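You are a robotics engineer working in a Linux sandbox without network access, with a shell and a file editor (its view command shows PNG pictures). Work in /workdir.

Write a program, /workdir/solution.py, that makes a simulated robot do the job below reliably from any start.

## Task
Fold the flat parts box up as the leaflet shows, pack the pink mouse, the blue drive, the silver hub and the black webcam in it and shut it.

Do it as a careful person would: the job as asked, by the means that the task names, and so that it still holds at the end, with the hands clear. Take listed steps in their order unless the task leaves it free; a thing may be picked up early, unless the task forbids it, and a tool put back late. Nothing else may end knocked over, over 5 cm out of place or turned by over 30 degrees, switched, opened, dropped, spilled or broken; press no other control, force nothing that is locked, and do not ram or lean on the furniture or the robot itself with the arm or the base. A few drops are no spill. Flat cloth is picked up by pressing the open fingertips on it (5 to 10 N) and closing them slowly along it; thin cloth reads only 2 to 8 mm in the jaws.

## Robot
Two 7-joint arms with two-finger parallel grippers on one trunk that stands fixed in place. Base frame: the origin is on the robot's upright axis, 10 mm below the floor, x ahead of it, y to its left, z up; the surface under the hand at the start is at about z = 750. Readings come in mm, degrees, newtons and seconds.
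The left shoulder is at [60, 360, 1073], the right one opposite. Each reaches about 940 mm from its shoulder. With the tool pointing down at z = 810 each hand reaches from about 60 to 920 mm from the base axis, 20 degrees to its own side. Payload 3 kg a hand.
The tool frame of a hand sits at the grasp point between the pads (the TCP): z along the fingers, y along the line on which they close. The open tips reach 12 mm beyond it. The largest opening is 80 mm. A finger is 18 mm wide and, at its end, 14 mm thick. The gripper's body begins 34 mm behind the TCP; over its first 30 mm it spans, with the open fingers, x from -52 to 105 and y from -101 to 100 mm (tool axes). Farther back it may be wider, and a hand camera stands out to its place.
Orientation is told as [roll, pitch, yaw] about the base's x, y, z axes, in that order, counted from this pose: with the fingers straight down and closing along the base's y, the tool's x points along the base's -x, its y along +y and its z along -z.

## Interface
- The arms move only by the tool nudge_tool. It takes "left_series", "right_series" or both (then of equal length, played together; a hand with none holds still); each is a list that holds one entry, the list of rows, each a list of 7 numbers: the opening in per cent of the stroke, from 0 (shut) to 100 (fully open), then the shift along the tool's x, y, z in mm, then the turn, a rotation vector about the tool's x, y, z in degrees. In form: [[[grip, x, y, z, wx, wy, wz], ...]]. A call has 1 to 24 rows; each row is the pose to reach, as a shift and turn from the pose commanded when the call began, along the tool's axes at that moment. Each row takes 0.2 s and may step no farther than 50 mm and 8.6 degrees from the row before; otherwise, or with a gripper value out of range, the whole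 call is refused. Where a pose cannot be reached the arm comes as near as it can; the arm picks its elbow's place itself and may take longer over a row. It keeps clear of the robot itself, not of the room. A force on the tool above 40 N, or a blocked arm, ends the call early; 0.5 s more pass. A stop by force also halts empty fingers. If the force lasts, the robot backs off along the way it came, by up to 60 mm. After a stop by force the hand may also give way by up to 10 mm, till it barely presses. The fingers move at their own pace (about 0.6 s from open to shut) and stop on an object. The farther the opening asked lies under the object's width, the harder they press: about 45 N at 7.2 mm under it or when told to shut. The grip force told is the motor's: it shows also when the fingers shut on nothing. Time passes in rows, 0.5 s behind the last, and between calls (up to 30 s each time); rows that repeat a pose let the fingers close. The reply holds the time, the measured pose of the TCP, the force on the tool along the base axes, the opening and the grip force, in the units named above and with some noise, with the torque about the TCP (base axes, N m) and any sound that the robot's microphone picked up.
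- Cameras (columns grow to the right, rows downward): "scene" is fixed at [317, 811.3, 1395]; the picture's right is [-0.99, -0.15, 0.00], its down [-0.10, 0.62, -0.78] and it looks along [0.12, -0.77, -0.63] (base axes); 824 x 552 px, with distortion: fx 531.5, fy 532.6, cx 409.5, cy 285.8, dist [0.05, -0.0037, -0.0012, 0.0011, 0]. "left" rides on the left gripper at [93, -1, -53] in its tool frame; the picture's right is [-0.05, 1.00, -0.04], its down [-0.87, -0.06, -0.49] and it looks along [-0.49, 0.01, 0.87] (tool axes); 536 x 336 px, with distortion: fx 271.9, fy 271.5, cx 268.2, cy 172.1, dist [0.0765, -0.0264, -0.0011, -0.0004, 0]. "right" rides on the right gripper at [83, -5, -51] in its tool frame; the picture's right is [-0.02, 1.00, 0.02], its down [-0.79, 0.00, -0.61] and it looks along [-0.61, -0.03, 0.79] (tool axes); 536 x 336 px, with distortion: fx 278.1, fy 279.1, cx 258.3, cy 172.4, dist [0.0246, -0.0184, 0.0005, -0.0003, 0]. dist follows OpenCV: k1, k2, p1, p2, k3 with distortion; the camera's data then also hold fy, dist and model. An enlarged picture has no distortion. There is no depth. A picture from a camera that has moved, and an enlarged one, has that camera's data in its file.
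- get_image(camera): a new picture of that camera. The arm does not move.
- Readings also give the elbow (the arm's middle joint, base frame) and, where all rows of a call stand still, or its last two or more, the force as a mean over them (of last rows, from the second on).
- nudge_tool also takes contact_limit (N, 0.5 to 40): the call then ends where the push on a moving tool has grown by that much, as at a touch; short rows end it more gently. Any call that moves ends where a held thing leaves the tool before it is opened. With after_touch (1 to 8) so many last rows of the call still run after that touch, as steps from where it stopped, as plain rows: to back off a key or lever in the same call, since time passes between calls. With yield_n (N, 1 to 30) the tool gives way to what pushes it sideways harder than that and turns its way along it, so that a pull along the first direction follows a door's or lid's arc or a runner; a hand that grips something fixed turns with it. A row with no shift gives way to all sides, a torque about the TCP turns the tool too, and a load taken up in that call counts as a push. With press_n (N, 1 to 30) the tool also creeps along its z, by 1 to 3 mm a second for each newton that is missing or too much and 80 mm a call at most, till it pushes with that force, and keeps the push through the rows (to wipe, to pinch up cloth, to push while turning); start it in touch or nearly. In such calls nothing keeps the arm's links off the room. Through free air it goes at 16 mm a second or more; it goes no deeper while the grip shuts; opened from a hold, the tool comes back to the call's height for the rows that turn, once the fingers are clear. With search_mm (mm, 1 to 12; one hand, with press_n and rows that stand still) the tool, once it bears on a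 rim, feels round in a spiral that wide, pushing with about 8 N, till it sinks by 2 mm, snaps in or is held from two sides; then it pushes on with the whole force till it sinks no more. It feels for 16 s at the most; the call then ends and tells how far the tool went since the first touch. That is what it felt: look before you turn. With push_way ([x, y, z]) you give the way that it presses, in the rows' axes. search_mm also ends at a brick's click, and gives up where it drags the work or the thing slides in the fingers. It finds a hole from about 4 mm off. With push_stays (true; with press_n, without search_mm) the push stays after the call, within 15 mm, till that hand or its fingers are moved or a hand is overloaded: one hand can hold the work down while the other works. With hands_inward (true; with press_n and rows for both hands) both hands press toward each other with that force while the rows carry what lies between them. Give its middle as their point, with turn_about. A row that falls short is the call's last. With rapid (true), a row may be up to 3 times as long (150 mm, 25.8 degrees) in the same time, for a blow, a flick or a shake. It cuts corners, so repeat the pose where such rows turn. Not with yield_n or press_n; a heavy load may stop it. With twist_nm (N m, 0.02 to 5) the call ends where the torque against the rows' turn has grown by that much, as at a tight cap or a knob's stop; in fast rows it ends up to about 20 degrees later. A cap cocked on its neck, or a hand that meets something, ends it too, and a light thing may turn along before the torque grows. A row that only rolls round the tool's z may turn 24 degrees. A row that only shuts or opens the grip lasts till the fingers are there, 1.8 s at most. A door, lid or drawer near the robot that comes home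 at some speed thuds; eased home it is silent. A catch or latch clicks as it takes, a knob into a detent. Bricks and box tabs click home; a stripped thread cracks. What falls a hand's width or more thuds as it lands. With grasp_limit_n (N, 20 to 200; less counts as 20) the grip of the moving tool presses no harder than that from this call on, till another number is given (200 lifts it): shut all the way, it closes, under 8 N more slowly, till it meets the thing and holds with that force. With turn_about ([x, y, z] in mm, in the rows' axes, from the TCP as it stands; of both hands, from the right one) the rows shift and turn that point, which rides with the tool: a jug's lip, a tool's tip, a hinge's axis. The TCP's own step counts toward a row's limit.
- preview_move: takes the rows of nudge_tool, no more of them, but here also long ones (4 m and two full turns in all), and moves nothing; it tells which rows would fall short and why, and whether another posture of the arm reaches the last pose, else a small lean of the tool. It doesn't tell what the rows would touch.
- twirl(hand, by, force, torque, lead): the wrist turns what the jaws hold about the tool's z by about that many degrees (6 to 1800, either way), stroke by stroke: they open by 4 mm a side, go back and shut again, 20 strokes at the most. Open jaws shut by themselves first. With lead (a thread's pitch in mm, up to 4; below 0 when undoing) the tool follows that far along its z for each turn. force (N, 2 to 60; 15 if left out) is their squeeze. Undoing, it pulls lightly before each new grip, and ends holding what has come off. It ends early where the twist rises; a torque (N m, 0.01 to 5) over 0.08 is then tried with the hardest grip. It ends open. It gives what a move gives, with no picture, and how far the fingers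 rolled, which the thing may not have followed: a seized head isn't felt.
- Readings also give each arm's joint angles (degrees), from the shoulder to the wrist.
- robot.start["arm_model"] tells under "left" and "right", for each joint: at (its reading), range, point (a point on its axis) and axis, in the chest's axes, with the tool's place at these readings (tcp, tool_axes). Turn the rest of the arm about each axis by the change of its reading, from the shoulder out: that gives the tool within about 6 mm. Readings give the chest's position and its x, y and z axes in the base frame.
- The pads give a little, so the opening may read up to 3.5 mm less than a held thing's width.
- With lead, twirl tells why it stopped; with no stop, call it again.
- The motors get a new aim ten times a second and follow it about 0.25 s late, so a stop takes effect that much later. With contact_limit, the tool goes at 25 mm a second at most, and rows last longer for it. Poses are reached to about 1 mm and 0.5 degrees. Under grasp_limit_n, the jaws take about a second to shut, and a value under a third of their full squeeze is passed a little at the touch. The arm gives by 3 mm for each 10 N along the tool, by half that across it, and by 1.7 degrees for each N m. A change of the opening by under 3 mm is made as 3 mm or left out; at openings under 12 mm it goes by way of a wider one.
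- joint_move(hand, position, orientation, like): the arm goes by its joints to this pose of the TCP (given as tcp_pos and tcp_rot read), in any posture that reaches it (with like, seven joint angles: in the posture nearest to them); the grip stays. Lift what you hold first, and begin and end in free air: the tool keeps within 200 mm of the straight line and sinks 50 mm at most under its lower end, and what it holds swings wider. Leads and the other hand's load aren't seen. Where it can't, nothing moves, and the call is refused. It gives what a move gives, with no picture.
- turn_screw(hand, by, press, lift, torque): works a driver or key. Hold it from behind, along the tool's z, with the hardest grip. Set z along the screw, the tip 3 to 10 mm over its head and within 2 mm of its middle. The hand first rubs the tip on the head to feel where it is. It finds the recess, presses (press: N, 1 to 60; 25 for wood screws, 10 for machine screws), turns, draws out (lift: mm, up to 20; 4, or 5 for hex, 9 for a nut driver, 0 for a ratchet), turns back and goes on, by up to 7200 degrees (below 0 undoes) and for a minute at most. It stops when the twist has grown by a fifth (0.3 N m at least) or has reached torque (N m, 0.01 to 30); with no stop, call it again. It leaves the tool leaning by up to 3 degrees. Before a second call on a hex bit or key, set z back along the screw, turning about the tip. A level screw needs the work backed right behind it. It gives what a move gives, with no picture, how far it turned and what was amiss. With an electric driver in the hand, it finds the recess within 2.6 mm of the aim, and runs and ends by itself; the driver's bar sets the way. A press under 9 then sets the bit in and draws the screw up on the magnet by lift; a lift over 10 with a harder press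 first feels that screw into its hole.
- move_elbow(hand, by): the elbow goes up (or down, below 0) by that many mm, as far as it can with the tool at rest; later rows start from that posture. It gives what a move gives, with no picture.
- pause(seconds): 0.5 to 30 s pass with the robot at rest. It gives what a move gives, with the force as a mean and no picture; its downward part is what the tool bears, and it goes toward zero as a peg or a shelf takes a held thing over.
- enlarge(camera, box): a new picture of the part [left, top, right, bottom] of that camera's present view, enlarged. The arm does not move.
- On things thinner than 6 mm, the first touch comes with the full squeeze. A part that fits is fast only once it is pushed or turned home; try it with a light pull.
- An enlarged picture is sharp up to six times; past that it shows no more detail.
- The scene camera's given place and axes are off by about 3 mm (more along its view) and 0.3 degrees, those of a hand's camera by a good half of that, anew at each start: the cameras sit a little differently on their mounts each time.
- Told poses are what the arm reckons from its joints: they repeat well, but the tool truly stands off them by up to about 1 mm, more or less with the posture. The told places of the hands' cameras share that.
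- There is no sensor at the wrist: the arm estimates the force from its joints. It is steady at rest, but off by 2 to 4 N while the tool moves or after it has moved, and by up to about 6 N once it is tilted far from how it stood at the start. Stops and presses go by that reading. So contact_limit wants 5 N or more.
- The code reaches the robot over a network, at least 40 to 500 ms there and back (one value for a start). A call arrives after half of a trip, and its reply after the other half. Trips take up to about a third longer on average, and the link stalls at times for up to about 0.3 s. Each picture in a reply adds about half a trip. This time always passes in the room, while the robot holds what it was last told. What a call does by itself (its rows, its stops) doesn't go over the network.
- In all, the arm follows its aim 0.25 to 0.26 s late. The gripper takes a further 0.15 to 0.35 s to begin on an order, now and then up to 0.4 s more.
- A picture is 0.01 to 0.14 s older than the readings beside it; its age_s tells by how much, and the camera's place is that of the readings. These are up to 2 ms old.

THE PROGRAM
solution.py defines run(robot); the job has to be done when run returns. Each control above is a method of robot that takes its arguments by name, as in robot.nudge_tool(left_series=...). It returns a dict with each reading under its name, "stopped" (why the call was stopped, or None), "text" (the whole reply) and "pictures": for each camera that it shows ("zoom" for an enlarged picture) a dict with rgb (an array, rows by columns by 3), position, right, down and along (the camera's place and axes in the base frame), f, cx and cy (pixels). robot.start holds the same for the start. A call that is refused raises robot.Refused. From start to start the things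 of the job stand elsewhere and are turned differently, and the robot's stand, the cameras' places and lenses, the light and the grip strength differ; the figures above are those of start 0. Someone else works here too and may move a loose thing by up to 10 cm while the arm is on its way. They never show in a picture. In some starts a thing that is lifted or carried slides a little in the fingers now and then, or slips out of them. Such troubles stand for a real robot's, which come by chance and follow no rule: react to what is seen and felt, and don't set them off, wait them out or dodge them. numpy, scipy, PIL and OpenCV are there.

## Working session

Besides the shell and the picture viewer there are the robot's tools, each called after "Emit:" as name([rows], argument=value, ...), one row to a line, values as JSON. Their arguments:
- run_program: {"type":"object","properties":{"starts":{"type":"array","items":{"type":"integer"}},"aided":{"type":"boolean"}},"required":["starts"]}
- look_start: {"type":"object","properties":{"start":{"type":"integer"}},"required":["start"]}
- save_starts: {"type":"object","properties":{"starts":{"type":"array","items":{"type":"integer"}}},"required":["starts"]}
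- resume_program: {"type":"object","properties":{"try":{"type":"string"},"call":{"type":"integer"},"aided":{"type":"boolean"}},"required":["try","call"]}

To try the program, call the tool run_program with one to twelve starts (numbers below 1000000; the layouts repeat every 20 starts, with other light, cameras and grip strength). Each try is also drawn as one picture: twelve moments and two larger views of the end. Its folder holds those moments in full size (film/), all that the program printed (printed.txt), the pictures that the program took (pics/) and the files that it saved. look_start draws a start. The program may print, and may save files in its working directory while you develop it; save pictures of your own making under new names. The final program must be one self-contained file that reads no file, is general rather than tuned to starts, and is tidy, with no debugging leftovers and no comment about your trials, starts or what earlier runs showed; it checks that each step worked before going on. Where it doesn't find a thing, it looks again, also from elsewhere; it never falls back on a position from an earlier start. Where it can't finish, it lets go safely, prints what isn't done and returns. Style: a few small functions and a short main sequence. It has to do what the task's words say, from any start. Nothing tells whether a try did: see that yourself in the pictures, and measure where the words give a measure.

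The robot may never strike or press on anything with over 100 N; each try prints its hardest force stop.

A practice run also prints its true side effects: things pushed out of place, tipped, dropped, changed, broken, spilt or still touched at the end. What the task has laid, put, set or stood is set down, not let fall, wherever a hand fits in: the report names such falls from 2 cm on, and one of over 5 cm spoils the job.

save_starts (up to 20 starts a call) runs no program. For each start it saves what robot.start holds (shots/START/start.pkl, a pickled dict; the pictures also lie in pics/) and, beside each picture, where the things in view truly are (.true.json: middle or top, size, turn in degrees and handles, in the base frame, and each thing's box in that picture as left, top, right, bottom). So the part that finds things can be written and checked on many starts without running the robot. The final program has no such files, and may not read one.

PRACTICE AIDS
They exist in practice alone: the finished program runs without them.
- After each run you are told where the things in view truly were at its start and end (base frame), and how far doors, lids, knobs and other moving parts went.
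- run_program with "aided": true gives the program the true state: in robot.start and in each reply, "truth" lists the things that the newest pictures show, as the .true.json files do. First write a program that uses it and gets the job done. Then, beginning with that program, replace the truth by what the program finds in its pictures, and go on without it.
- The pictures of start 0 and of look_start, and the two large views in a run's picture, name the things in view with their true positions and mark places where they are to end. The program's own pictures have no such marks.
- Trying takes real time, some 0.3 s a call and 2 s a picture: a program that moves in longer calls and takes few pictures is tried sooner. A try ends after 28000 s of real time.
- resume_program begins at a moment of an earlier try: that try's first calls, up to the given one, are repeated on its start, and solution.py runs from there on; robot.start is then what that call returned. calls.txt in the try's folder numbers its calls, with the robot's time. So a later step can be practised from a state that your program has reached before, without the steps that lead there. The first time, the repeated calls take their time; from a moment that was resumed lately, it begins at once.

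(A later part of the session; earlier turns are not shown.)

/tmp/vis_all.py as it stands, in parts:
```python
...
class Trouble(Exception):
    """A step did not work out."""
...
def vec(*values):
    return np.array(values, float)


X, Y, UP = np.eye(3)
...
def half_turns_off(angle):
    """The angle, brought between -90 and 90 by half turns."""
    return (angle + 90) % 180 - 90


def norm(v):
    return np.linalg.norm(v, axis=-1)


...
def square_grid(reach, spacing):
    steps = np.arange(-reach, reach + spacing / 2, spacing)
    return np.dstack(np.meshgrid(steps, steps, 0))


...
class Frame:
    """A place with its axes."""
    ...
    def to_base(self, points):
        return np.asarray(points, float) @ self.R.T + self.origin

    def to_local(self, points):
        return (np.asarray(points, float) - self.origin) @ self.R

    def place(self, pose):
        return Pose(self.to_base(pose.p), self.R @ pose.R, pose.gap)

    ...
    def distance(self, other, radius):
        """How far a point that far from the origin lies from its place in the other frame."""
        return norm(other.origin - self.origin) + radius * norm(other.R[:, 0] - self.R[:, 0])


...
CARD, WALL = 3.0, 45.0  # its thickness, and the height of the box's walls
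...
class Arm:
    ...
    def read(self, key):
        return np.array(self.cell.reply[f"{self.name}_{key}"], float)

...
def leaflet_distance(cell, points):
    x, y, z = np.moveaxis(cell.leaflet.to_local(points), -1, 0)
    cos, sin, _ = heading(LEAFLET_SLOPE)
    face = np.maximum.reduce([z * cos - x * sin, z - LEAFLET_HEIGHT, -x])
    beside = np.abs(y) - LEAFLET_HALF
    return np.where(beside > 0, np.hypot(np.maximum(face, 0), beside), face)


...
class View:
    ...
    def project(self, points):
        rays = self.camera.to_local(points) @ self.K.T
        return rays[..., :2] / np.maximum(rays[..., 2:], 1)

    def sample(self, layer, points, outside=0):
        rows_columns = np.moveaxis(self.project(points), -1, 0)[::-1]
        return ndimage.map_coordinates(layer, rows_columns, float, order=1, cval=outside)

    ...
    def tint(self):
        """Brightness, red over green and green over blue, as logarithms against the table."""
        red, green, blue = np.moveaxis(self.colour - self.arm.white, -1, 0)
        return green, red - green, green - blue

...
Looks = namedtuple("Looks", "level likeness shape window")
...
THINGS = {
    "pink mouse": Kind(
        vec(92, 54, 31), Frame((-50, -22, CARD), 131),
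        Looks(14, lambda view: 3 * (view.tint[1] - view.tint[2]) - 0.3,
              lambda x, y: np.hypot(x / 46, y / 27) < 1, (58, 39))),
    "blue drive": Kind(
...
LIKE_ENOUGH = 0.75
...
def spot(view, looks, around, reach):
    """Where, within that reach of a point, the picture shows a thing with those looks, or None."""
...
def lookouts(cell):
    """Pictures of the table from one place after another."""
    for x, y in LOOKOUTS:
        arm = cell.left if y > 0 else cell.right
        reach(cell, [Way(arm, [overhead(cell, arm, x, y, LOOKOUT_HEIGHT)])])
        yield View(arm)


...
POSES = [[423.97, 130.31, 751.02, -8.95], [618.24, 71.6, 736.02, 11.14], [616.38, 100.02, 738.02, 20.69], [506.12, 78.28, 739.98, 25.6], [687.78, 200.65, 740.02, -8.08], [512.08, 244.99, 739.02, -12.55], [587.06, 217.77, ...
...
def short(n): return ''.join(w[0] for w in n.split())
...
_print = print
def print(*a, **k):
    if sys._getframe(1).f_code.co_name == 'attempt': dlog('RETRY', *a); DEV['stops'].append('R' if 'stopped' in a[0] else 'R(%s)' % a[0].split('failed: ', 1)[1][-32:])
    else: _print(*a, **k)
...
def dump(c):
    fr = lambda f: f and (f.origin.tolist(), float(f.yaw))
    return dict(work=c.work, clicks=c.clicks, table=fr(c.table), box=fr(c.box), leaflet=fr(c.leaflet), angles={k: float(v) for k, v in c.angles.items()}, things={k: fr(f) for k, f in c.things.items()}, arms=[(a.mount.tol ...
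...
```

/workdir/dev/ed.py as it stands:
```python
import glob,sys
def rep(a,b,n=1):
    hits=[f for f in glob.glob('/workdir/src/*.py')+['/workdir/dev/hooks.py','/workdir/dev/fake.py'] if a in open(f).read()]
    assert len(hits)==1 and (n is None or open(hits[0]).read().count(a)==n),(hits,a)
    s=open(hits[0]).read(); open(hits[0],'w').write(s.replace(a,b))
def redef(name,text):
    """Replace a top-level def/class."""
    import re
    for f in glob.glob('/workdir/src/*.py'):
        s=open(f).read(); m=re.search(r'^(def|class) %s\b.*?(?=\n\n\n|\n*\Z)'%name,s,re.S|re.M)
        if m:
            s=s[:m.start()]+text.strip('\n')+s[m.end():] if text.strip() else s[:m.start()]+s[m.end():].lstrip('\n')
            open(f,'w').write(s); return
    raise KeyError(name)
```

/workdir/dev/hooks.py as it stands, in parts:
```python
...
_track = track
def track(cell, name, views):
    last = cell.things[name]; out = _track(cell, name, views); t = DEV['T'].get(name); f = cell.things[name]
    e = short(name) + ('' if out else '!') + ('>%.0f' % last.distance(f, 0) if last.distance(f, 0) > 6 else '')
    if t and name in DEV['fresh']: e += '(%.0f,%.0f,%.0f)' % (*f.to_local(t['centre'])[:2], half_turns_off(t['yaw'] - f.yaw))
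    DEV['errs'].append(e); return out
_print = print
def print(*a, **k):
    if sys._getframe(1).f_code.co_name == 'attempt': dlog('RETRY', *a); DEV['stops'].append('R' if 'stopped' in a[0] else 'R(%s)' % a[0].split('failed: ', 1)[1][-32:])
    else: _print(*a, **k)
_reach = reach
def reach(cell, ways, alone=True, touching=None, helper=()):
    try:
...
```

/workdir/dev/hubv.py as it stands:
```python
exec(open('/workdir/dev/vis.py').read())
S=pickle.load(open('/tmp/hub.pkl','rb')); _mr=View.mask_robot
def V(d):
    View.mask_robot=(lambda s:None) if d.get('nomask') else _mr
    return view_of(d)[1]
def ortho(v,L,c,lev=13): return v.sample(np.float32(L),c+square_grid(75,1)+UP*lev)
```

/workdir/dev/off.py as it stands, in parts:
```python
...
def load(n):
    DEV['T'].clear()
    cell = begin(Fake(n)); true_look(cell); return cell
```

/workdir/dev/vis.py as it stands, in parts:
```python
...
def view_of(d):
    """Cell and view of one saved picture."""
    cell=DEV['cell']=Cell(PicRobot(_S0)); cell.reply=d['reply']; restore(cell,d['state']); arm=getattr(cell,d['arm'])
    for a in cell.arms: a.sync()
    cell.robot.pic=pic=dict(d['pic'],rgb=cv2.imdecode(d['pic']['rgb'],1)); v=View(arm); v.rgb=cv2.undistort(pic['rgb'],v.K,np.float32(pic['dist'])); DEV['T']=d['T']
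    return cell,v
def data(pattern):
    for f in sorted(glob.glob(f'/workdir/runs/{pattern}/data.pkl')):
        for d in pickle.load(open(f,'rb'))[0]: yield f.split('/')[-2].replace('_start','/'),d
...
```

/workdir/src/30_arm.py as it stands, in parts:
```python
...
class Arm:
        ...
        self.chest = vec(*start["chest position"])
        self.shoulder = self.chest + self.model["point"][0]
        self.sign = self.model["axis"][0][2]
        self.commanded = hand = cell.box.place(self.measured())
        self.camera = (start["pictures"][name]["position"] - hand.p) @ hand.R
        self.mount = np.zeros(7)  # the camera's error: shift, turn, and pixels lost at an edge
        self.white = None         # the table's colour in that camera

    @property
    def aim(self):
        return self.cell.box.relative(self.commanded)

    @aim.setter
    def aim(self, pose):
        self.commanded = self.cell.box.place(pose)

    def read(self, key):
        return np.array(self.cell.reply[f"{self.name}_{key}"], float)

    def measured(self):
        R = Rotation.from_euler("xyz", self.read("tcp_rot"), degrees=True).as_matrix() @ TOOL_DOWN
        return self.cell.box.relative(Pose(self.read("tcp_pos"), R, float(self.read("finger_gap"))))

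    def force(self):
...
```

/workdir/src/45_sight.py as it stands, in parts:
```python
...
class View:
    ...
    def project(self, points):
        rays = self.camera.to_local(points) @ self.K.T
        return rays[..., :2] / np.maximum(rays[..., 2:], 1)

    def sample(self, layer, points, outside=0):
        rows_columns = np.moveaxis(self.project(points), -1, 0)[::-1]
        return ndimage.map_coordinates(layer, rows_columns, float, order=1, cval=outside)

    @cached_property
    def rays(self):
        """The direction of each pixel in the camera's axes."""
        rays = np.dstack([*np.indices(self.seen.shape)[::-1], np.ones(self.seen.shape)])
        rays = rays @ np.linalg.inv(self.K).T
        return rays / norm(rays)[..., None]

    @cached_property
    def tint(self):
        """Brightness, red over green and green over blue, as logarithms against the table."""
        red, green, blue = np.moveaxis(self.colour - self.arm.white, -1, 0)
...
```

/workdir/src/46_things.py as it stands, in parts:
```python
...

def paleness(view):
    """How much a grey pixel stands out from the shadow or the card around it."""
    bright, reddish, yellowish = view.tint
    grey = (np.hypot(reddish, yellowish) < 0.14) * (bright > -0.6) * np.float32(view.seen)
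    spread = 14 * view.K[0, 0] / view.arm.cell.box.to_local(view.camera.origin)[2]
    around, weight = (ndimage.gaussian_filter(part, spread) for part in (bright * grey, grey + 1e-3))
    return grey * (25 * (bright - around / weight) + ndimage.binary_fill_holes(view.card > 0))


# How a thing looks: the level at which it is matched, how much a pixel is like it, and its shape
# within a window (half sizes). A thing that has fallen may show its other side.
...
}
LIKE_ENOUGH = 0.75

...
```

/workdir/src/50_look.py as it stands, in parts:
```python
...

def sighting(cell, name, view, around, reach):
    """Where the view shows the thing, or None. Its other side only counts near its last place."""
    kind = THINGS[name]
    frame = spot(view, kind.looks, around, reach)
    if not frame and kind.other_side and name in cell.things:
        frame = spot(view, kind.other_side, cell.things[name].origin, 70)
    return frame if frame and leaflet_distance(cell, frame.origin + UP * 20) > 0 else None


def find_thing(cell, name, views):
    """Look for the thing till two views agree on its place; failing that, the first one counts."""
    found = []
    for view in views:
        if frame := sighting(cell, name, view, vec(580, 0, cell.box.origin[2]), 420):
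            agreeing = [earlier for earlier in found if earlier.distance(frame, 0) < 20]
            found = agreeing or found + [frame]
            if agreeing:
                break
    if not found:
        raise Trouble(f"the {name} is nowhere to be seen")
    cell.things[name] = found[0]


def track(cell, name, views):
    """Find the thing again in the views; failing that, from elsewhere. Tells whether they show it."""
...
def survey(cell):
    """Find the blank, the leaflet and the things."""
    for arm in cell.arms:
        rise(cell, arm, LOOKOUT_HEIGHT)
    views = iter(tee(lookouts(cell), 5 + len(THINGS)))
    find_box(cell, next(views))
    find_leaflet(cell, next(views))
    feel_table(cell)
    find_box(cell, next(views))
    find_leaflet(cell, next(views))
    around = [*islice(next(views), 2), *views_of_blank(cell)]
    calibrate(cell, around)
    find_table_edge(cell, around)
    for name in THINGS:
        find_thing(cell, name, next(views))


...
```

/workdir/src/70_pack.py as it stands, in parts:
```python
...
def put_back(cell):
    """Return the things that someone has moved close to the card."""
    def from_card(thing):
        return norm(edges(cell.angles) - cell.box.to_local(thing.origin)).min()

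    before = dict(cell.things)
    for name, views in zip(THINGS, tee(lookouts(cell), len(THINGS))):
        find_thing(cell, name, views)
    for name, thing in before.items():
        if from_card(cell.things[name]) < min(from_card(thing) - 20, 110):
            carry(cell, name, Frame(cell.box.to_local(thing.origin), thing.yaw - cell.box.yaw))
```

View /workdir/pics/m.png

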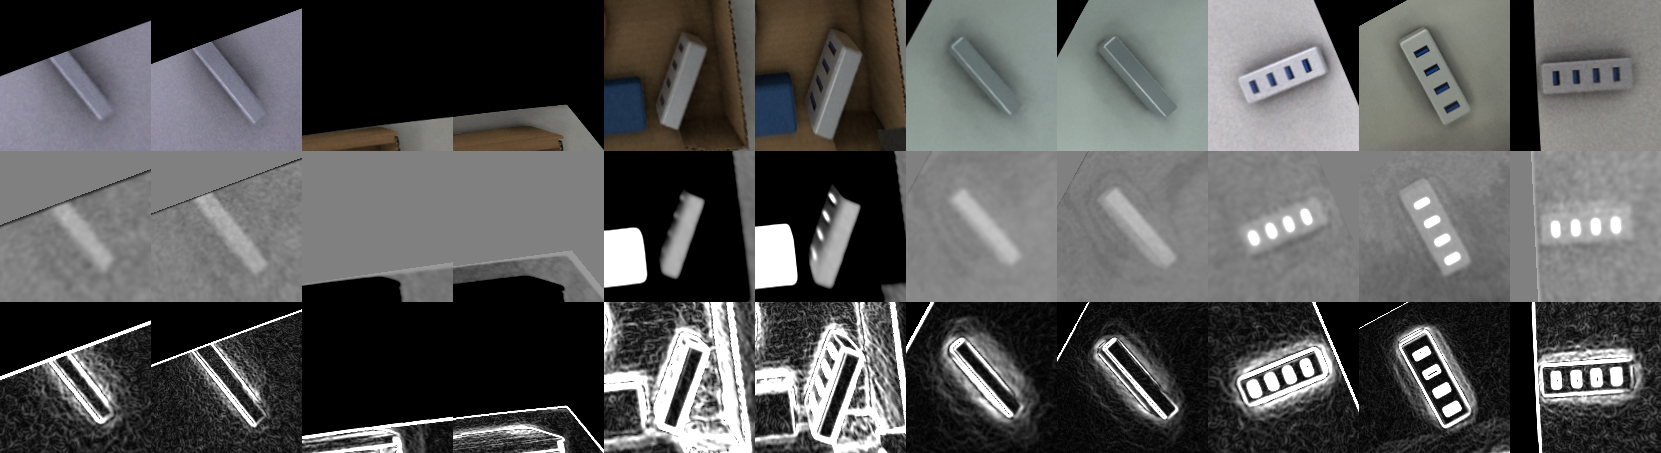

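```bash
cd /workdir && export OMP_NUM_THREADS=1 && cat >> dev/hubv.py <<'E'
def plain(s):
    """the picture with the ports painted out"""
    r,d,c,y,i,o=s
    if o: return V(d)
    v=V(d); t=d['T']['silver hub']; F=Frame(vec(*t['centre'])+UP*t['size'][2]/2,y); a,b,_=vec(*t['size'])/2
    m=np.zeros(v.seen.shape,'u1'); cv2.fillConvexPoly(m,np.int32(v.project(F.to_base([(a*.88,b*.7,0),(-a*.88,b*.7,0),(-a*.88,-b*.7,0),(a*.88,-b*.7,0)]))),1)
    P=F.to_base([(x*a,s*b*.75,0) for x in np.linspace(-.8,.8,15) for s in (-1,1)])
    col=[np.median(v.sample(v.colour[...,k],P)) for k in range(3)]
    v.colour[m>0]=col; return v
def scored(v,looks,c,reach=70):
    global LIKE_ENOUGH
    best=[0]; _mm=cv2.minMaxLoc
    def mm(x): r=_mm(x); best[0]=max(best[0],r[1]); return r
    cv2.minMaxLoc=mm; LIKE_ENOUGH=0.01; f=spot(v,looks,c,reach); cv2.minMaxLoc=_mm
    return best[0],f
E
cat > /tmp/h2.py <<'E'
exec(open('/workdir/dev/hubv.py').read())
def coolness(view):
    bright, reddish, yellowish = view.tint
    cool = -ndimage.gaussian_filter(reddish + yellowish, 1.5)
    width = int(50 * view.K[0, 0] / view.arm.cell.box.to_local(view.camera.origin)[2])
    return (cool < 0.2) * (bright > -1) * (25 * ndimage.white_tophat(cool, width) - 0.3)
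L=[THINGS['silver hub'].other_side, Looks(15,coolness,lambda x,y:(x<46)&(y<13),(56,26))]
def one(s):
    r,d,c,y,i,o=s; v=plain(s)
    if v.sample(v.seen,Frame(c+UP*15,y).to_base(square_grid(1,1).reshape(-1,3)*(52,22,0))).min()<.5: return None
    out=[]
    for l in L:
        sc,f=scored(v,l,c+vec(15,-15,0)); out.append((sc,*f.to_local(c)[:2],half_turns_off(f.yaw-y)) if f else (0,99,99,0))
    return r,d['n'],i,o,out
import multiprocessing as mp
R=[x for x in mp.get_context('fork').Pool(2).map(one,[s for s in S if s[0]!='123/105' or s[1]['n']<700]) if x]
pickle.dump(R,open('/tmp/h2.pkl','wb'))
for i,o in product((0,1),(0,1)):
    A=np.array([x[4] for x in R if x[2]==i and x[3]==o])
    for k in range(len(L)):
        a=A[:,k]; good=(np.abs(a[:,1])<10)&(np.abs(a[:,2])<7)&(np.abs(a[:,3])<10)
        _print('inbox',i,'other',o,'looks',k,len(a),'found',(good&(a[:,0]>.75)).sum(),'wrong',(~good&(a[:,0]>.75)).sum(),'pct',(100*np.percentile(a[:,0],(0,5,25,50))).round(),'err',np.abs(a[good,1:]).mean(0))
E
time python3 /tmp/h2.py
```

```text
inbox 0 other 0 looks 0 143 found 124 wrong 2 pct [37. 69. 85. 88.] err [2.9 0.8 0.9]
inbox 0 other 0 looks 1 143 found 137 wrong 0 pct [42. 80. 90. 93.] err [1.5 1.4 1. ]
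inbox 0 other 1 looks 0 20 found 10 wrong 0 pct [49. 51. 59. 77.] err [1.6 1.5 1.6]
inbox 0 other 1 looks 1 20 found 18 wrong 2 pct [80. 82. 89. 91.] err [3.6 3.1 1.1]
inbox 1 other 0 looks 0 264 found 262 wrong 0 pct [53. 86. 88. 90.] err [1.5 2.3 0.8]
inbox 1 other 0 looks 1 264 found 264 wrong 0 pct [83. 87. 90. 91.] err [2.6 2.1 0.8]
inbox 1 other 1 looks 0 4 found 4 wrong 0 pct [84. 84. 84. 85.] err [6.3 3.2 1.8]
inbox 1 other 1 looks 1 4 found 2 wrong 2 pct [84. 84. 87. 92.] err [6.3 3.1 2. ]
real	1m51.315s
user	3m34.529s
sys	0m3.546s
```

```bash
cd /workdir && export OMP_NUM_THREADS=1 && python3 - <<'E'
import pickle,numpy as np
np.set_printoptions(precision=2,suppress=True)
for r,n,i,o,out in pickle.load(open('/tmp/h2.pkl','rb')):
    a=np.array(out[1])
    if a[0]<.78 or abs(a[1])>10 or abs(a[2])>7: print(r,n,i,o,a,round(out[0][0],2))
E
sed '/^def one/,$d' /tmp/h2.py > /tmp/h3.py; cat >> /tmp/h3.py <<'E'
def one(f):
    out=[]; r=f.split('/')[-2]
    for d in pickle.load(open(f,'rb'))[0]:
        if not (d['tag'][0]=='lookouts' or d['tag'][1] in('pack pm','pack bd')) or 'silver hub' not in d['T']: continue
        cell,v=view_of(d); cell.box.origin[2]=POSES[int(r.split('start')[1])%20][2]-1.5
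        c=vec(*d['T']['silver hub']['centre'][:2],cell.box.origin[2])
        sc,fr=scored(v,L[1],v.camera.origin+v.camera.R[:,2]*(v.camera.origin[2]-c[2])/-v.camera.R[2,2],300 if d['tag'][0]=='lookouts' else 150)
        if fr and norm(fr.origin-c)>25: out.append((round(sc,2),r,d['n'],fr.origin[:2].round().tolist(),[short(n) for n in THINGS if n in d['T'] and norm(fr.origin[:2]-d['T'][n]['centre'][:2])<40]))
    return out
import multiprocessing as mp
R=sorted(sum(mp.get_context('fork').Pool(2).map(one,sorted(glob.glob('/workdir/runs/12[67]_*/data.pkl'))),[]),reverse=True)
_print(len(R),*R[:14],sep='\n')
E
time python3 /tmp/h3.py
```

```text
123/112 599 False False [  0.66   0.98 -15.27 -11.  ] 0.9
123/112 601 False False [ 0.67  1.   11.    4.  ] 0.88
124/108 688 False False [  0.42  26.52 -52.64  26.  ] 0.85
124/113 708 False False [  0.46 -16.78  26.24 -83.  ] 0.9
126/155 677 True True [  0.84 -11.44   6.87  -2.  ] 0.9
126/155 695 True True [  0.88 -11.44   6.87  -2.  ] 0.86
127/178 615 False False [ 0.61  0.17 10.29  1.  ] 0.93
127/178 617 False False [  0.58   6.87  11.44 -11.  ] 0.93
129/197 702 False True [ 0.82 -2.07  7.33  1.  ] 0.51
129/197 714 False True [ 0.8   0.52  9.89 -2.  ] 0.7
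242
(0.94, '126_start154', 8, [283.0, 87.0], [])
(0.93, '127_start169', 620, [521.0, -380.0], [])
(0.93, '126_start151', 31, [617.0, -401.0], [])
(0.91, '127_start163', 5, [334.0, -491.0], [])
(0.9, '127_start174', 36, [838.0, 138.0], [])
(0.89, '126_start159', 30, [573.0, -358.0], [])
(0.89, '126_start144', 5, [458.0, -419.0], [])
(0.87, '126_start145', 33, [1015.0, 135.0], [])
(0.87, '126_start144', 8, [307.0, 205.0], [])
(0.86, '127_start163', 584, [269.0, -178.0], [])
(0.86, '126_start157', 182, [722.0, 121.0], [])
(0.86, '126_start146', 570, [287.0, -299.0], [])
(0.85, '127_start172', 564, [292.0, -0.0], [])
(0.85, '127_start163', 8, [276.0, 18.0], [])
real	2m45.337s
user	5m13.545s
sys	0m4.667s
```

```bash
cd /workdir && export OMP_NUM_THREADS=1 && python3 - <<'E'
exec(open('dev/ed.py').read())
rep('''def paleness(view):
''','''def coolness(view):
    """How much bluer a grey pixel is than what lies around it."""
    bright, reddish, yellowish = view.tint
    cool = -ndimage.gaussian_filter(reddish + yellowish, 1.5)
    grey = (ndimage.maximum_filter(cool, 7) < 0.2) * (bright > -1)
    return grey * (25 * ndimage.white_tophat(cool, int(50 * view.scale)) - 0.3)


def paleness(view):
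''')
rep('''    spread = 14 * view.K[0, 0] / view.arm.cell.box.to_local(view.camera.origin)[2]
    around, weight = (ndimage.gaussian_filter(part, spread) for part in (bright * grey, grey + 1e-3))
''','''    around, weight = (ndimage.gaussian_filter(part, 14 * view.scale) for part in (bright * grey, grey + 1e-3))
''')
rep('''    @cached_property
    def rays(self):
''','''    @property
    def scale(self):
        """Pixels to a mm on the table under the camera."""
        return self.K[0, 0] / self.arm.cell.box.to_local(self.camera.origin)[2]

    @cached_property
    def rays(self):
''')
s=open('src/46_things.py').read()
a=s.index('# How a thing looks'); b=s.index('LIKE_ENOUGH =')
s=s[:a]+'''# How a side of a thing looks: the level at which it is matched, how much a pixel is like it, and
# its shape within a window (half sizes).
Looks = namedtuple("Looks", "level likeness shape window")
Kind = namedtuple("Kind", "size place sides")
THINGS = {
    "pink mouse": Kind(vec(92, 54, 31), Frame((-50, -22, CARD), 131), [
        Looks(14, lambda view: 3 * (view.tint[1] - view.tint[2]) - 0.3,
              lambda x, y: np.hypot(x / 46, y / 27) < 1, (58, 39))]),
    "blue drive": Kind(vec(75, 45, 17), Frame((-22, 48, CARD), 0), [
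        Looks(9, lambda view: ndimage.binary_fill_holes(view.tint[1] + view.tint[2] < -0.26),
              lambda x, y: (x < 40) & (y < 24), (52, 35))]),
    "silver hub": Kind(vec(88, 30, 18), Frame((55, 25, CARD), 113), [  # its ports, or a plain side
        Looks(18, lambda view: 1.5 * ndimage.black_tophat(view.colour[..., 0], 15),
              lambda x, y: (x < 36) & (np.abs(x % 19 - 9.5) < 3.5) & (y < 7), (40, 12)),
        Looks(15, coolness, lambda x, y: (x < 46) & (y < 13), (56, 26)),
        Looks(22, paleness, lambda x, y: (x < 46) & (y < 12), (54, 20))]),
    "black webcam": Kind(vec(72, 31, 26), Frame((19, -23, CARD), 136), [
        Looks(13, blackness, lambda x, y: (x < 39) & (y < 16), (54, 32))]),
}
'''+s[b:]
open('src/46_things.py','w').write(s)
redef('sighting','''
def sightings(cell, views, looks, around, reach):
    """Where each of the views shows something with those looks on the table."""
    for view in views:
        frame = spot(view, looks, around, reach)
        if frame and leaflet_distance(cell, frame.origin + UP * 20) > 0:
            yield frame
''')
redef('find_thing','''
def find_thing(cell, name, views):
    """Look for one side of the thing after the other, till two views agree on its place. For its
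    upper side, a single view will do where there are no two."""
    sides, middle, found = THINGS[name].sides, vec(580, 0, cell.box.origin[2]), []
    for looks, again in zip(sides, tee(views, len(sides))):
        for frame in sightings(cell, again, looks, middle, 420):
            for earlier in found:
                if earlier.distance(frame, 0) < 20:
                    return earlier
            found.append(frame)
        if found and looks is sides[0]:
            return found[0]
    raise Trouble(f"the {name} is nowhere to be seen")
''')
redef('track','''
def track(cell, name, views):
    """Find the thing again in the views; failing that, from elsewhere. Tells whether they show it."""
    last = cell.things[name]
    for looks, reach in zip(THINGS[name].sides, (120, 70, 70)):
        if frame := next(sightings(cell, views, looks, last.origin, reach), None):
            cell.things[name] = Frame(frame.origin, last.yaw + half_turns_off(frame.yaw - last.yaw))
            return True
    cell.things[name] = find_thing(cell, name, lookouts(cell))
    return False
''')
rep("        find_thing(cell, name, next(views))","        cell.things[name] = find_thing(cell, name, next(views))")
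rep("        find_thing(cell, name, views)\n    for name, thing","        cell.things[name] = find_thing(cell, name, views)\n    for name, thing")
E
python3 dev/lint.py
cat > /tmp/h4.py <<'E'
exec(open('/workdir/dev/hubv.py').read())
def one(f):
    r=f.split('/')[-2]; D=pickle.load(open(f,'rb'))[0]; T=[d for d in D if 'silver hub' in d['T']][0]['T']; last=[d for d in D if d['tag'][1].startswith('raise_l')][0]['state']
    ds=[d for d in D if d['tag'][0]=='lookouts' and d['tag'][1]=='survey']; 
    c=vec(*T['silver hub']['centre'][:2],last['box'][0][2]); vs=[]
    for d in ds:
        d['T']=T; d['state']=dict(last); vs.append(plain((r,d,c,T['silver hub']['yaw'],0,0)))
    cell=vs[0].arm.cell; vis=[int(v.sample(v.seen,c+square_grid(40,40).reshape(-1,3)).min()>.5) for v in vs]
    o=[[round(norm(f.origin-c)) for f in sightings(cell,vs,l,vec(580,0,c[2]),420)] for l in THINGS['silver hub'].sides]
    return r,vis,o
import multiprocessing as mp
for x in mp.get_context('fork').Pool(2).imap(one,sorted(glob.glob('/workdir/runs/12[67]_*/data.pkl'))): _print(*x)
Z=[s for s in S if s[0]=='129/197']; vs=[V(s[1]) for s in Z]; cell=vs[0].arm.cell; cell.leaflet=Frame((1e4,0,0)); cell.things['silver hub']=Frame((588,-366,738.5),-155)
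_print(track(cell,'silver hub',vs[1::-1]),cell.things['silver hub'].origin,cell.things['silver hub'].yaw,find_thing(cell,'silver hub',iter(vs[2:6])).origin)
E
time python3 /tmp/h4.py
```

```text
long work_places 26
unused def run
1768 lines 60 over 100
126_start144 [1, 1, 1] [[], [0, 4, 2], [4, 2]]
126_start145 [1, 0, 1, 0, 1] [[], [6, 2, 4], [8, 4, 9]]
126_start146 [1, 1, 0, 0, 1] [[], [2, 294, 17, 3], [6, 6, 2]]
126_start149 [1, 1] [[], [3, 265], [5, 5]]
126_start150 [1, 1, 0, 1, 1] [[], [2, 3, 4, 3, 2], [5, 5, 231, 5, 4]]
126_start151 [1, 0, 0] [[], [2, 264], [3, 358]]
126_start152 [1, 1] [[], [344, 4], [9, 189]]
126_start154 [0, 0, 0, 0, 0, 0] [[], [116, 260], [2, 351]]
126_start155 [1, 1, 1, 1] [[], [0, 470, 2], [2, 4]]
126_start156 [1, 0, 1, 1, 1] [[], [4, 4, 2, 2, 2], [257, 4, 4]]
126_start157 [1, 0, 1, 0, 1, 1] [[], [4, 404, 0], [4, 4, 396, 6, 4]]
126_start159 [1, 1, 0] [[], [321, 331], [5, 5]]
127_start160 [1, 1, 0, 0, 1] [[], [4, 267, 2], [3, 712, 566]]
127_start161 [1, 1] [[], [725, 4], [4]]
127_start162 [1, 1, 1, 0, 1] [[], [7, 1, 3, 6], [7, 6, 3]]
127_start163 [1, 0, 0, 0, 1] [[], [3, 13, 185, 5], [6, 10]]
127_start164 [1, 1, 1] [[], [3, 4, 4], [6, 2]]
127_start165 [1, 0, 1, 0, 1] [[], [2, 567, 2, 2], [6, 2]]
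127_start166 [1, 1, 0, 0, 1] [[], [4, 4, 2], [3, 4, 2]]
127_start167 [1, 1] [[], [4], [9]]
127_start169 [1, 1] [[], [1, 5], [3, 5]]
127_start172 [1, 1] [[], [190], [4, 245]]
127_start174 [1, 0, 0, 0, 0, 0] [[], [2, 392], [2, 482, 442]]
127_start178 [1, 1] [[], [2], [4, 4]]
True [ 584.  -358.   738.5] -132.0 [ 582.  -362.   738.5]
real	5m14.332s
user	9m46.330s
sys	0m2.233s
```

```bash
cd /workdir && cp -r src old/src_130 && cat src/*.py > solution.py && wc -l solution.py && python lint.py; python -c "import ast;ast.parse(open('solution.py').read())"; diff -r old/src_129 src | head -200
```

```text
1767 solution.py
diff -r old/src_129/45_sight.py src/45_sight.py
53a54,58
>     @property
>     def scale(self):
>         """Pixels to a mm on the table under the camera."""
>         return self.K[0, 0] / self.arm.cell.box.to_local(self.camera.origin)[2]
> 
diff -r old/src_129/46_things.py src/46_things.py
8a9,16
> def coolness(view):
>     """How much bluer a grey pixel is than what lies around it."""
>     bright, reddish, yellowish = view.tint
>     cool = -ndimage.gaussian_filter(reddish + yellowish, 1.5)
>     grey = (ndimage.maximum_filter(cool, 7) < 0.2) * (bright > -1)
>     return grey * (25 * ndimage.white_tophat(cool, int(50 * view.scale)) - 0.3)
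> 
> 
13,14c21
<     spread = 14 * view.K[0, 0] / view.arm.cell.box.to_local(view.camera.origin)[2]
<     around, weight = (ndimage.gaussian_filter(part, spread) for part in (bright * grey, grey + 1e-3))
---
>     around, weight = (ndimage.gaussian_filter(part, 14 * view.scale) for part in (bright * grey, grey + 1e-3))
18,19c25,26
< # How a thing looks: the level at which it is matched, how much a pixel is like it, and its shape
< # within a window (half sizes). A thing that has fallen may show its other side.
---
> # How a side of a thing looks: the level at which it is matched, how much a pixel is like it, and
> # its shape within a window (half sizes).
21c28
< Kind = namedtuple("Kind", "size place looks other_side", defaults=[None])
---
> Kind = namedtuple("Kind", "size place sides")
23,24c30
<     "pink mouse": Kind(
<         vec(92, 54, 31), Frame((-50, -22, CARD), 131),
---
>     "pink mouse": Kind(vec(92, 54, 31), Frame((-50, -22, CARD), 131), [
26,28c32,33
<               lambda x, y: np.hypot(x / 46, y / 27) < 1, (58, 39))),
<     "blue drive": Kind(
<         vec(75, 45, 17), Frame((-22, 48, CARD), 0),
---
>               lambda x, y: np.hypot(x / 46, y / 27) < 1, (58, 39))]),
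>     "blue drive": Kind(vec(75, 45, 17), Frame((-22, 48, CARD), 0), [
30,32c35,36
<               lambda x, y: (x < 40) & (y < 24), (52, 35))),
<     "silver hub": Kind(  # known by its row of four dark ports
<         vec(88, 30, 18), Frame((55, 25, CARD), 113),
---
>               lambda x, y: (x < 40) & (y < 24), (52, 35))]),
>     "silver hub": Kind(vec(88, 30, 18), Frame((55, 25, CARD), 113), [  # its ports, or a plain side
35,38c39,42
<         Looks(22, paleness, lambda x, y: (x < 46) & (y < 12), (54, 20))),
<     "black webcam": Kind(
<         vec(72, 31, 26), Frame((19, -23, CARD), 136),
<         Looks(13, blackness, lambda x, y: (x < 39) & (y < 16), (54, 32))),
---
>         Looks(15, coolness, lambda x, y: (x < 46) & (y < 13), (56, 26)),
>         Looks(22, paleness, lambda x, y: (x < 46) & (y < 12), (54, 20))]),
>     "black webcam": Kind(vec(72, 31, 26), Frame((19, -23, CARD), 136), [
>         Looks(13, blackness, lambda x, y: (x < 39) & (y < 16), (54, 32))]),
diff -r old/src_129/50_look.py src/50_look.py
40,46c40,45
< def sighting(cell, name, view, around, reach):
<     """Where the view shows the thing, or None. Its other side only counts near its last place."""
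<     kind = THINGS[name]
<     frame = spot(view, kind.looks, around, reach)
<     if not frame and kind.other_side and name in cell.things:
<         frame = spot(view, kind.other_side, cell.things[name].origin, 70)
<     return frame if frame and leaflet_distance(cell, frame.origin + UP * 20) > 0 else None
---
> def sightings(cell, views, looks, around, reach):
>     """Where each of the views shows something with those looks on the table."""
>     for view in views:
>         frame = spot(view, looks, around, reach)
>         if frame and leaflet_distance(cell, frame.origin + UP * 20) > 0:
>             yield frame
50,60c49,60
<     """Look for the thing till two views agree on its place; failing that, the first one counts."""
<     found = []
<     for view in views:
<         if frame := sighting(cell, name, view, vec(580, 0, cell.box.origin[2]), 420):
<             agreeing = [earlier for earlier in found if earlier.distance(frame, 0) < 20]
<             found = agreeing or found + [frame]
<             if agreeing:
<                 break
<     if not found:
<         raise Trouble(f"the {name} is nowhere to be seen")
<     cell.things[name] = found[0]
---
>     """Look for one side of the thing after the other, till two views agree on its place. For its
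>     upper side, a single view will do where there are no two."""
>     sides, middle, found = THINGS[name].sides, vec(580, 0, cell.box.origin[2]), []
>     for looks, again in zip(sides, tee(views, len(sides))):
>         for frame in sightings(cell, again, looks, middle, 420):
>             for earlier in found:
>                 if earlier.distance(frame, 0) < 20:
>                     return earlier
>             found.append(frame)
>         if found and looks is sides[0]:
>             return found[0]
>     raise Trouble(f"the {name} is nowhere to be seen")
66,67c66,67
<     for view in views:
<         if frame := sighting(cell, name, view, last.origin, 120):
---
>     for looks, reach in zip(THINGS[name].sides, (120, 70, 70)):
>         if frame := next(sightings(cell, views, looks, last.origin, reach), None):
70c70
<     find_thing(cell, name, lookouts(cell))
---
>     cell.things[name] = find_thing(cell, name, lookouts(cell))
130c130
<         find_thing(cell, name, next(views))
---
>         cell.things[name] = find_thing(cell, name, next(views))
diff -r old/src_129/70_pack.py src/70_pack.py
131c131
<         find_thing(cell, name, views)
---
>         cell.things[name] = find_thing(cell, name, views)
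python3.13: can't open file '/workdir/lint.py': [Errno 2] No such file or directory
```

```bash
cd /workdir && ls . dev && python dev/lint.py; sed -n 1,30p solution.py
```

```text
.:
dev
old
pics
runs
shots
solution.py
src
start0

dev:
arm.py
chk.py
creep.py
dry.py
ed.py
evlook.py
evspot.py
ex.py
fake.py
geo.py
grid.py
hooks.py
hubset.py
hubv.py
inbox.py
lay.py
layouts.pkl
leaf.py
lg
lib.py
lint.py
loud.py
maps.py
mk.sh
mont.py
off.py
one.py
ortho.py
pass1.py
pass2.py
pert.py
poses.npy
rep.py
rs
rsc.py
sc.py
shut_091.py
spk.py
st
sum.py
trial.py
vis.py
wy.py
long work_places 26
unused def run
1768 lines 60 over 100
"""Fold the flat parts box, pack the four things in it and shut it.

Lengths are in mm and angles in degrees. The box frame has its origin on the table under the
middle of the box's floor, y toward the lid and z up.
"""
import re
from collections import namedtuple
from contextlib import suppress
from functools import cached_property
from itertools import cycle, islice, product, tee

import cv2
import numpy as np
from scipy import ndimage
from scipy.optimize import least_squares
from scipy.spatial.distance import cdist
from scipy.spatial.transform import Rotation


class Trouble(Exception):
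    """A step did not work out."""


# ---------------------------------------------------------------- geometry

def vec(*values):
    return np.array(values, float)


X, Y, UP = np.eye(3)
```

Emit:
run_program(starts=[200,201,202,203,205,207,209,214,217,204,206,208])

```text
start 200: the program ran to its end; ended at 1248 s after 699 calls; force stops 0; side effects: none; picture: runs/130_start200/film.png
truly, at the start (base frame, mm): flat parts box middle [424.0, 130.0, 751.0], turned -9.0 degrees; pink mouse middle [537.0, -290.0, 766.0], turned 94.0 degrees; flat parts box inside top [424.0, 132.0, 753.0], turned -9.0 degrees; silver hub middle [449.0, -140.0, 758.0], turned -151.0 degrees; black webcam middle [539.0, -172.0, 763.0], turned -101.0 degrees; box leaflet middle [754.0, 41.0, 882.0], turned -108.0 degrees; flat parts box right side middle [547.0, 111.0, 751.0], turned to 0.0 degrees (shut 90.0, open 0.0); flat parts box right front ear middle [530.0, 5.0, 751.0], turned to -0.0 degrees (shut 90.0, open 0.0); flat parts box right back ear middle [563.0, 213.0, 751.0], turned to 0.0 degrees (shut 90.0, open 0.0); flat parts box front wall middle [408.0, 27.0, 751.0], turned to -0.0 degrees (shut 90.0, open 0.0); flat parts box back wall middle [440.0, 233.0, 751.0], turned to -0.0 degrees (shut 90.0, open 0.0); flat parts box wall top middle [404.0, 2.0, 751.0], turned to -0.0 degrees (shut 90.0, open 0.0); flat parts box right lid wing middle [569.0, 316.0, 751.0], turned to 0.0 degrees (shut 90.0, open 0.0); flat parts box inner wall middle [400.0, -23.0, 751.0], turned to 0.0 degrees (shut 90.0, open 0.0); flat parts box lid middle [456.0, 331.0, 751.0], turned to 0.0 degrees (shut 90.0, open 0.0); flat parts box left side middle [301.0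, 150.0, 751.0], turned to 0.0 degrees (shut 90.0, open 0.0)
truly, at the end (base frame, mm): flat parts box inside top [492.0, 204.0, 753.0], turned -19.0 degrees; flat parts box back wall middle [518.0, 281.0, 774.0], turned to 87.4 degrees (shut 90.0, open 0.0); flat parts box left lid wing middle [402.0, 238.0, 776.0], turned to 92.6 degrees (shut 90.0, open 0.0); flat parts box left side middle [395.0, 235.0, 774.0], turned to 90.6 degrees (shut 90.0, open 0.0); flat parts box lid middle [493.0, 209.0, 793.0], turned to 95.1 degrees (shut 90.0, open 0.0)
truly, parts that move: flat parts box right side turns from 90 (shut) to 0 (open) degrees: 0 at the start, 0 to 162.5 on the way, 90.2 at the end; flat parts box right front ear turns from 90 (shut) to 0 (open) degrees: -0 at the start, -77.5 to 151.2 on the way, 89.6 at the end; flat parts box right back ear turns from 90 (shut) to 0 (open) degrees: 0 at the start, -77.8 to 170.4 on the way, 89.4 at the end; flat parts box front wall turns from 90 (shut) to 0 (open) degrees: -0 at the start, -0.1 to 91 on the way, 89.4 at the end; flat parts box back wall turns from 90 (shut) to 0 (open) degrees: -0 at the start, -1.5 to 90.6 on the way, 87.4 at the end; flat parts box wall top turns from 90 (shut) to 0 (open) degrees: -0 at the start, -0 to 98.3 on the way, 85.8 at the end; flat parts box right lid wing turns from 90 (shut) to 0 (open) degrees: 0 at the start, 0 to 169.6 on the way, 93.8 at the end; flat parts box inner wall turns from 90 (shut) to 0 (open) degrees: 0 at the start, 0 to 109.6 on the way, 93.3 at the end
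The box is folded, packed and shut.

start 201: the program ran to its end; ended at 1542 s after 696 calls; force stops 0; side effects: none; picture: runs/130_start201/film.png
truly, at the start (base frame, mm): flat parts box middle [618.0, 72.0, 736.0], turned 11.0 degrees; pink mouse middle [644.0, -190.0, 749.0], turned 68.0 degrees; flat parts box inside top [618.0, 73.0, 738.0], turned 11.0 degrees; blue drive middle [450.0, -144.0, 744.0], turned -64.0 degrees; silver hub middle [668.0, -310.0, 744.0], turned -136.0 degrees; black webcam middle [473.0, -292.0, 747.0], turned -49.0 degrees; flat parts box back wall middle [598.0, 174.0, 736.0], turned to -0.0 degrees (shut 90.0, open 0.0); flat parts box left back ear middle [477.0, 150.0, 736.0], turned to 0.0 degrees (shut 90.0, open 0.0); flat parts box left side middle [496.0, 48.0, 736.0], turned to 0.0 degrees (shut 90.0, open 0.0); flat parts box lid middle [579.0, 271.0, 736.0], turned to 0.0 degrees (shut 90.0, open 0.0); flat parts box right back ear middle [720.0, 197.0, 736.0], turned to 0.0 degrees (shut 90.0, open 0.0); flat parts box right side middle [740.0, 95.0, 736.0], turned to 0.0 degrees (shut 90.0, open 0.0); flat parts box left lid wing middle [467.0, 252.0, 736.0], turned to 0.0 degrees (shut 90.0, open 0.0); flat parts box front wall middle [638.0, -31.0, 736.0], turned to -0.0 degrees (shut 90.0, open 0.0); flat parts box right lid wing middle [691.0, 296.0, 736.0], turned to 0.0 degrees (shut 90.0, open 0.0); flat parts box wall top middle [643.0, -56.0, 736.0], turned to -0.0 degrees (shut 90.0, open 0.0)
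truly, at the end (base frame, mm): flat parts box inside top [542.0, 144.0, 738.0], turned -12.0 degrees; flat parts box left back ear middle [483.0, 235.0, 758.0], turned to 89.4 degrees (shut 90.0, open 0.0); flat parts box back wall middle [559.0, 224.0, 759.0], turned to 87.4 degrees (shut 90.0, open 0.0); flat parts box left lid wing middle [450.0, 167.0, 761.0], turned to 96.9 degrees (shut 90.0, open 0.0); flat parts box left side middle [442.0, 164.0, 759.0], turned to 90.4 degrees (shut 90.0, open 0.0)
truly, parts that move: flat parts box back wall turns from 90 (shut) to 0 (open) degrees: -0 at the start, -1.5 to 90.6 on the way, 87.4 at the end; flat parts box left back ear turns from 90 (shut) to 0 (open) degrees: 0 at the start, -71.4 to 151.6 on the way, 89.4 at the end; flat parts box left side turns from 90 (shut) to 0 (open) degrees: 0 at the start, 0 to 160.2 on the way, 90.4 at the end; flat parts box lid turns from 90 (shut) to 0 (open) degrees: 0 at the start, -2.3 to 95.1 on the way, 95.1 at the end; flat parts box right back ear turns from 90 (shut) to 0 (open) degrees: 0 at the start, -45.7 to 168.4 on the way, 89.4 at the end; flat parts box right side turns from 90 (shut) to 0 (open) degrees: 0 at the start, 0 to 154.1 on the way, 90 at the end; flat parts box left lid wing turns from 90 (shut) to 0 (open) degrees: 0 at the start, 0 to 172 on the way, 96.9 at the end; flat parts box front wall turns from 90 (shut) to 0 (open) degrees: -0 at the start, -0.2 to 90.7 on the way, 89.4 at the end
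The box is folded, packed and shut.

start 202: the program ran to its end; ended at 1508 s after 725 calls; force stops 0; side effects: none; picture: runs/130_start202/film.png
truly, at the start (base frame, mm): flat parts box middle [616.0, 100.0, 738.0], turned 21.0 degrees; pink mouse middle [461.0, -157.0, 752.0], turned -139.0 degrees; flat parts box inside top [616.0, 102.0, 740.0], turned 21.0 degrees; blue drive middle [570.0, -201.0, 745.0], turned -138.0 degrees; silver hub middle [607.0, -281.0, 745.0], turned -22.0 degrees; black webcam middle [425.0, -291.0, 750.0], turned -49.0 degrees; flat parts box back wall middle [580.0, 198.0, 738.0], turned to -0.0 degrees (shut 90.0, open 0.0); flat parts box right back ear middle [696.0, 241.0, 738.0], turned to 0.0 degrees (shut 90.0, open 0.0); flat parts box lid middle [545.0, 290.0, 738.0], turned to -0.0 degrees (shut 90.0, open 0.0); flat parts box left back ear middle [464.0, 153.0, 738.0], turned to 0.0 degrees (shut 90.0, open 0.0); flat parts box right side middle [733.0, 144.0, 738.0], turned to 0.0 degrees (shut 90.0, open 0.0); flat parts box right lid wing middle [651.0, 333.0, 738.0], turned to 0.0 degrees (shut 90.0, open 0.0); flat parts box left side middle [500.0, 56.0, 738.0], turned to 0.0 degrees (shut 90.0, open 0.0); flat parts box left lid wing middle [437.0, 253.0, 738.0], turned to 0.0 degrees (shut 90.0, open 0.0); flat parts box front wall middle [653.0, 2.0, 738.0], turned to -0.0 degrees (shut 90.0, open 0.0); flat parts box lid flap middle [512.0, 379.0, 738.0], turned to 0.0 degrees (shut 90.0, open 0.0)
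truly, at the end (base frame, mm): flat parts box inside top [554.0, 110.0, 740.0], turned -9.0 degrees; flat parts box left back ear middle [491.0, 198.0, 761.0], turned to 89.4 degrees (shut 90.0, open 0.0); flat parts box back wall middle [567.0, 190.0, 761.0], turned to 87.4 degrees (shut 90.0, open 0.0)
truly, parts that move: flat parts box back wall turns from 90 (shut) to 0 (open) degrees: -0 at the start, -1.5 to 90.6 on the way, 87.4 at the end; flat parts box right back ear turns from 90 (shut) to 0 (open) degrees: 0 at the start, -45.2 to 167.8 on the way, 89.4 at the end; flat parts box lid turns from 90 (shut) to 0 (open) degrees: -0 at the start, -2.4 to 95.1 on the way, 95.1 at the end; flat parts box left back ear turns from 90 (shut) to 0 (open) degrees: 0 at the start, -47.1 to 154 on the way, 89.4 at the end; flat parts box right side turns from 90 (shut) to 0 (open) degrees: 0 at the start, 0 to 153.9 on the way, 90 at the end; flat parts box right lid wing turns from 90 (shut) to 0 (open) degrees: 0 at the start, 0 to 169.8 on the way, 94.9 at the end; flat parts box left side turns from 90 (shut) to 0 (open) degrees: 0 at the start, 0 to 154.4 on the way, 89.7 at the end; flat parts box left lid wing turns from 90 (shut) to 0 (open) degrees: 0 at the start, 0 to 171.9 on the way, 95.9 at the end
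put in: silver hub failed: something is in the right hand's way
The box is folded, packed and shut.

start 203: the program ran to its end; ended at 1319 s after 733 calls; force stops 1, the hardest at 40 N; side effects: none; picture: runs/130_start203/film.png
truly, at the start (base frame, mm): flat parts box middle [506.0, 79.0, 740.0], turned 26.0 degrees; pink mouse middle [375.0, -348.0, 755.0], turned -32.0 degrees; flat parts box inside top [505.0, 80.0, 741.0], turned 26.0 degrees; blue drive middle [548.0, -223.0, 747.0], turned -169.0 degrees; silver hub middle [495.0, -293.0, 748.0], turned 111.0 degrees; black webcam middle [394.0, -160.0, 752.0], turned 155.0 degrees; flat parts box left side middle [394.0, 25.0, 740.0], turned to 0.0 degrees (shut 90.0, open 0.0); flat parts box left back ear middle [350.0, 119.0, 740.0], turned to 0.0 degrees (shut 90.0, open 0.0); flat parts box back wall middle [461.0, 173.0, 740.0], turned to -0.0 degrees (shut 90.0, open 0.0); flat parts box left front ear middle [440.0, -71.0, 740.0], turned to -0.0 degrees (shut 90.0, open 0.0); flat parts box front wall middle [551.0, -16.0, 740.0], turned to -0.0 degrees (shut 90.0, open 0.0); flat parts box left lid wing middle [314.0, 215.0, 740.0], turned to 0.0 degrees (shut 90.0, open 0.0); flat parts box wall top middle [562.0, -39.0, 740.0], turned to -0.0 degrees (shut 90.0, open 0.0); flat parts box lid middle [418.0, 262.0, 740.0], turned to -0.0 degrees (shut 90.0, open 0.0); flat parts box inner wall middle [573.0, -62.0, 740.0], turned to 0.0 degrees (shut 90.0, open 0.0); flat parts box right side middle [618.0, 132.0, 740.0], turned to 0.0 degrees (shut 90.0, open 0.0)
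truly, at the end (base frame, mm): flat parts box inside top [536.0, 140.0, 741.0], turned -13.0 degrees; flat parts box back wall middle [554.0, 219.0, 763.0], turned to 87.4 degrees (shut 90.0, open 0.0); flat parts box left lid wing middle [443.0, 164.0, 764.0], turned to 93.4 degrees (shut 90.0, open 0.0); flat parts box left side middle [437.0, 161.0, 763.0], turned to 89.9 degrees (shut 90.0, open 0.0)
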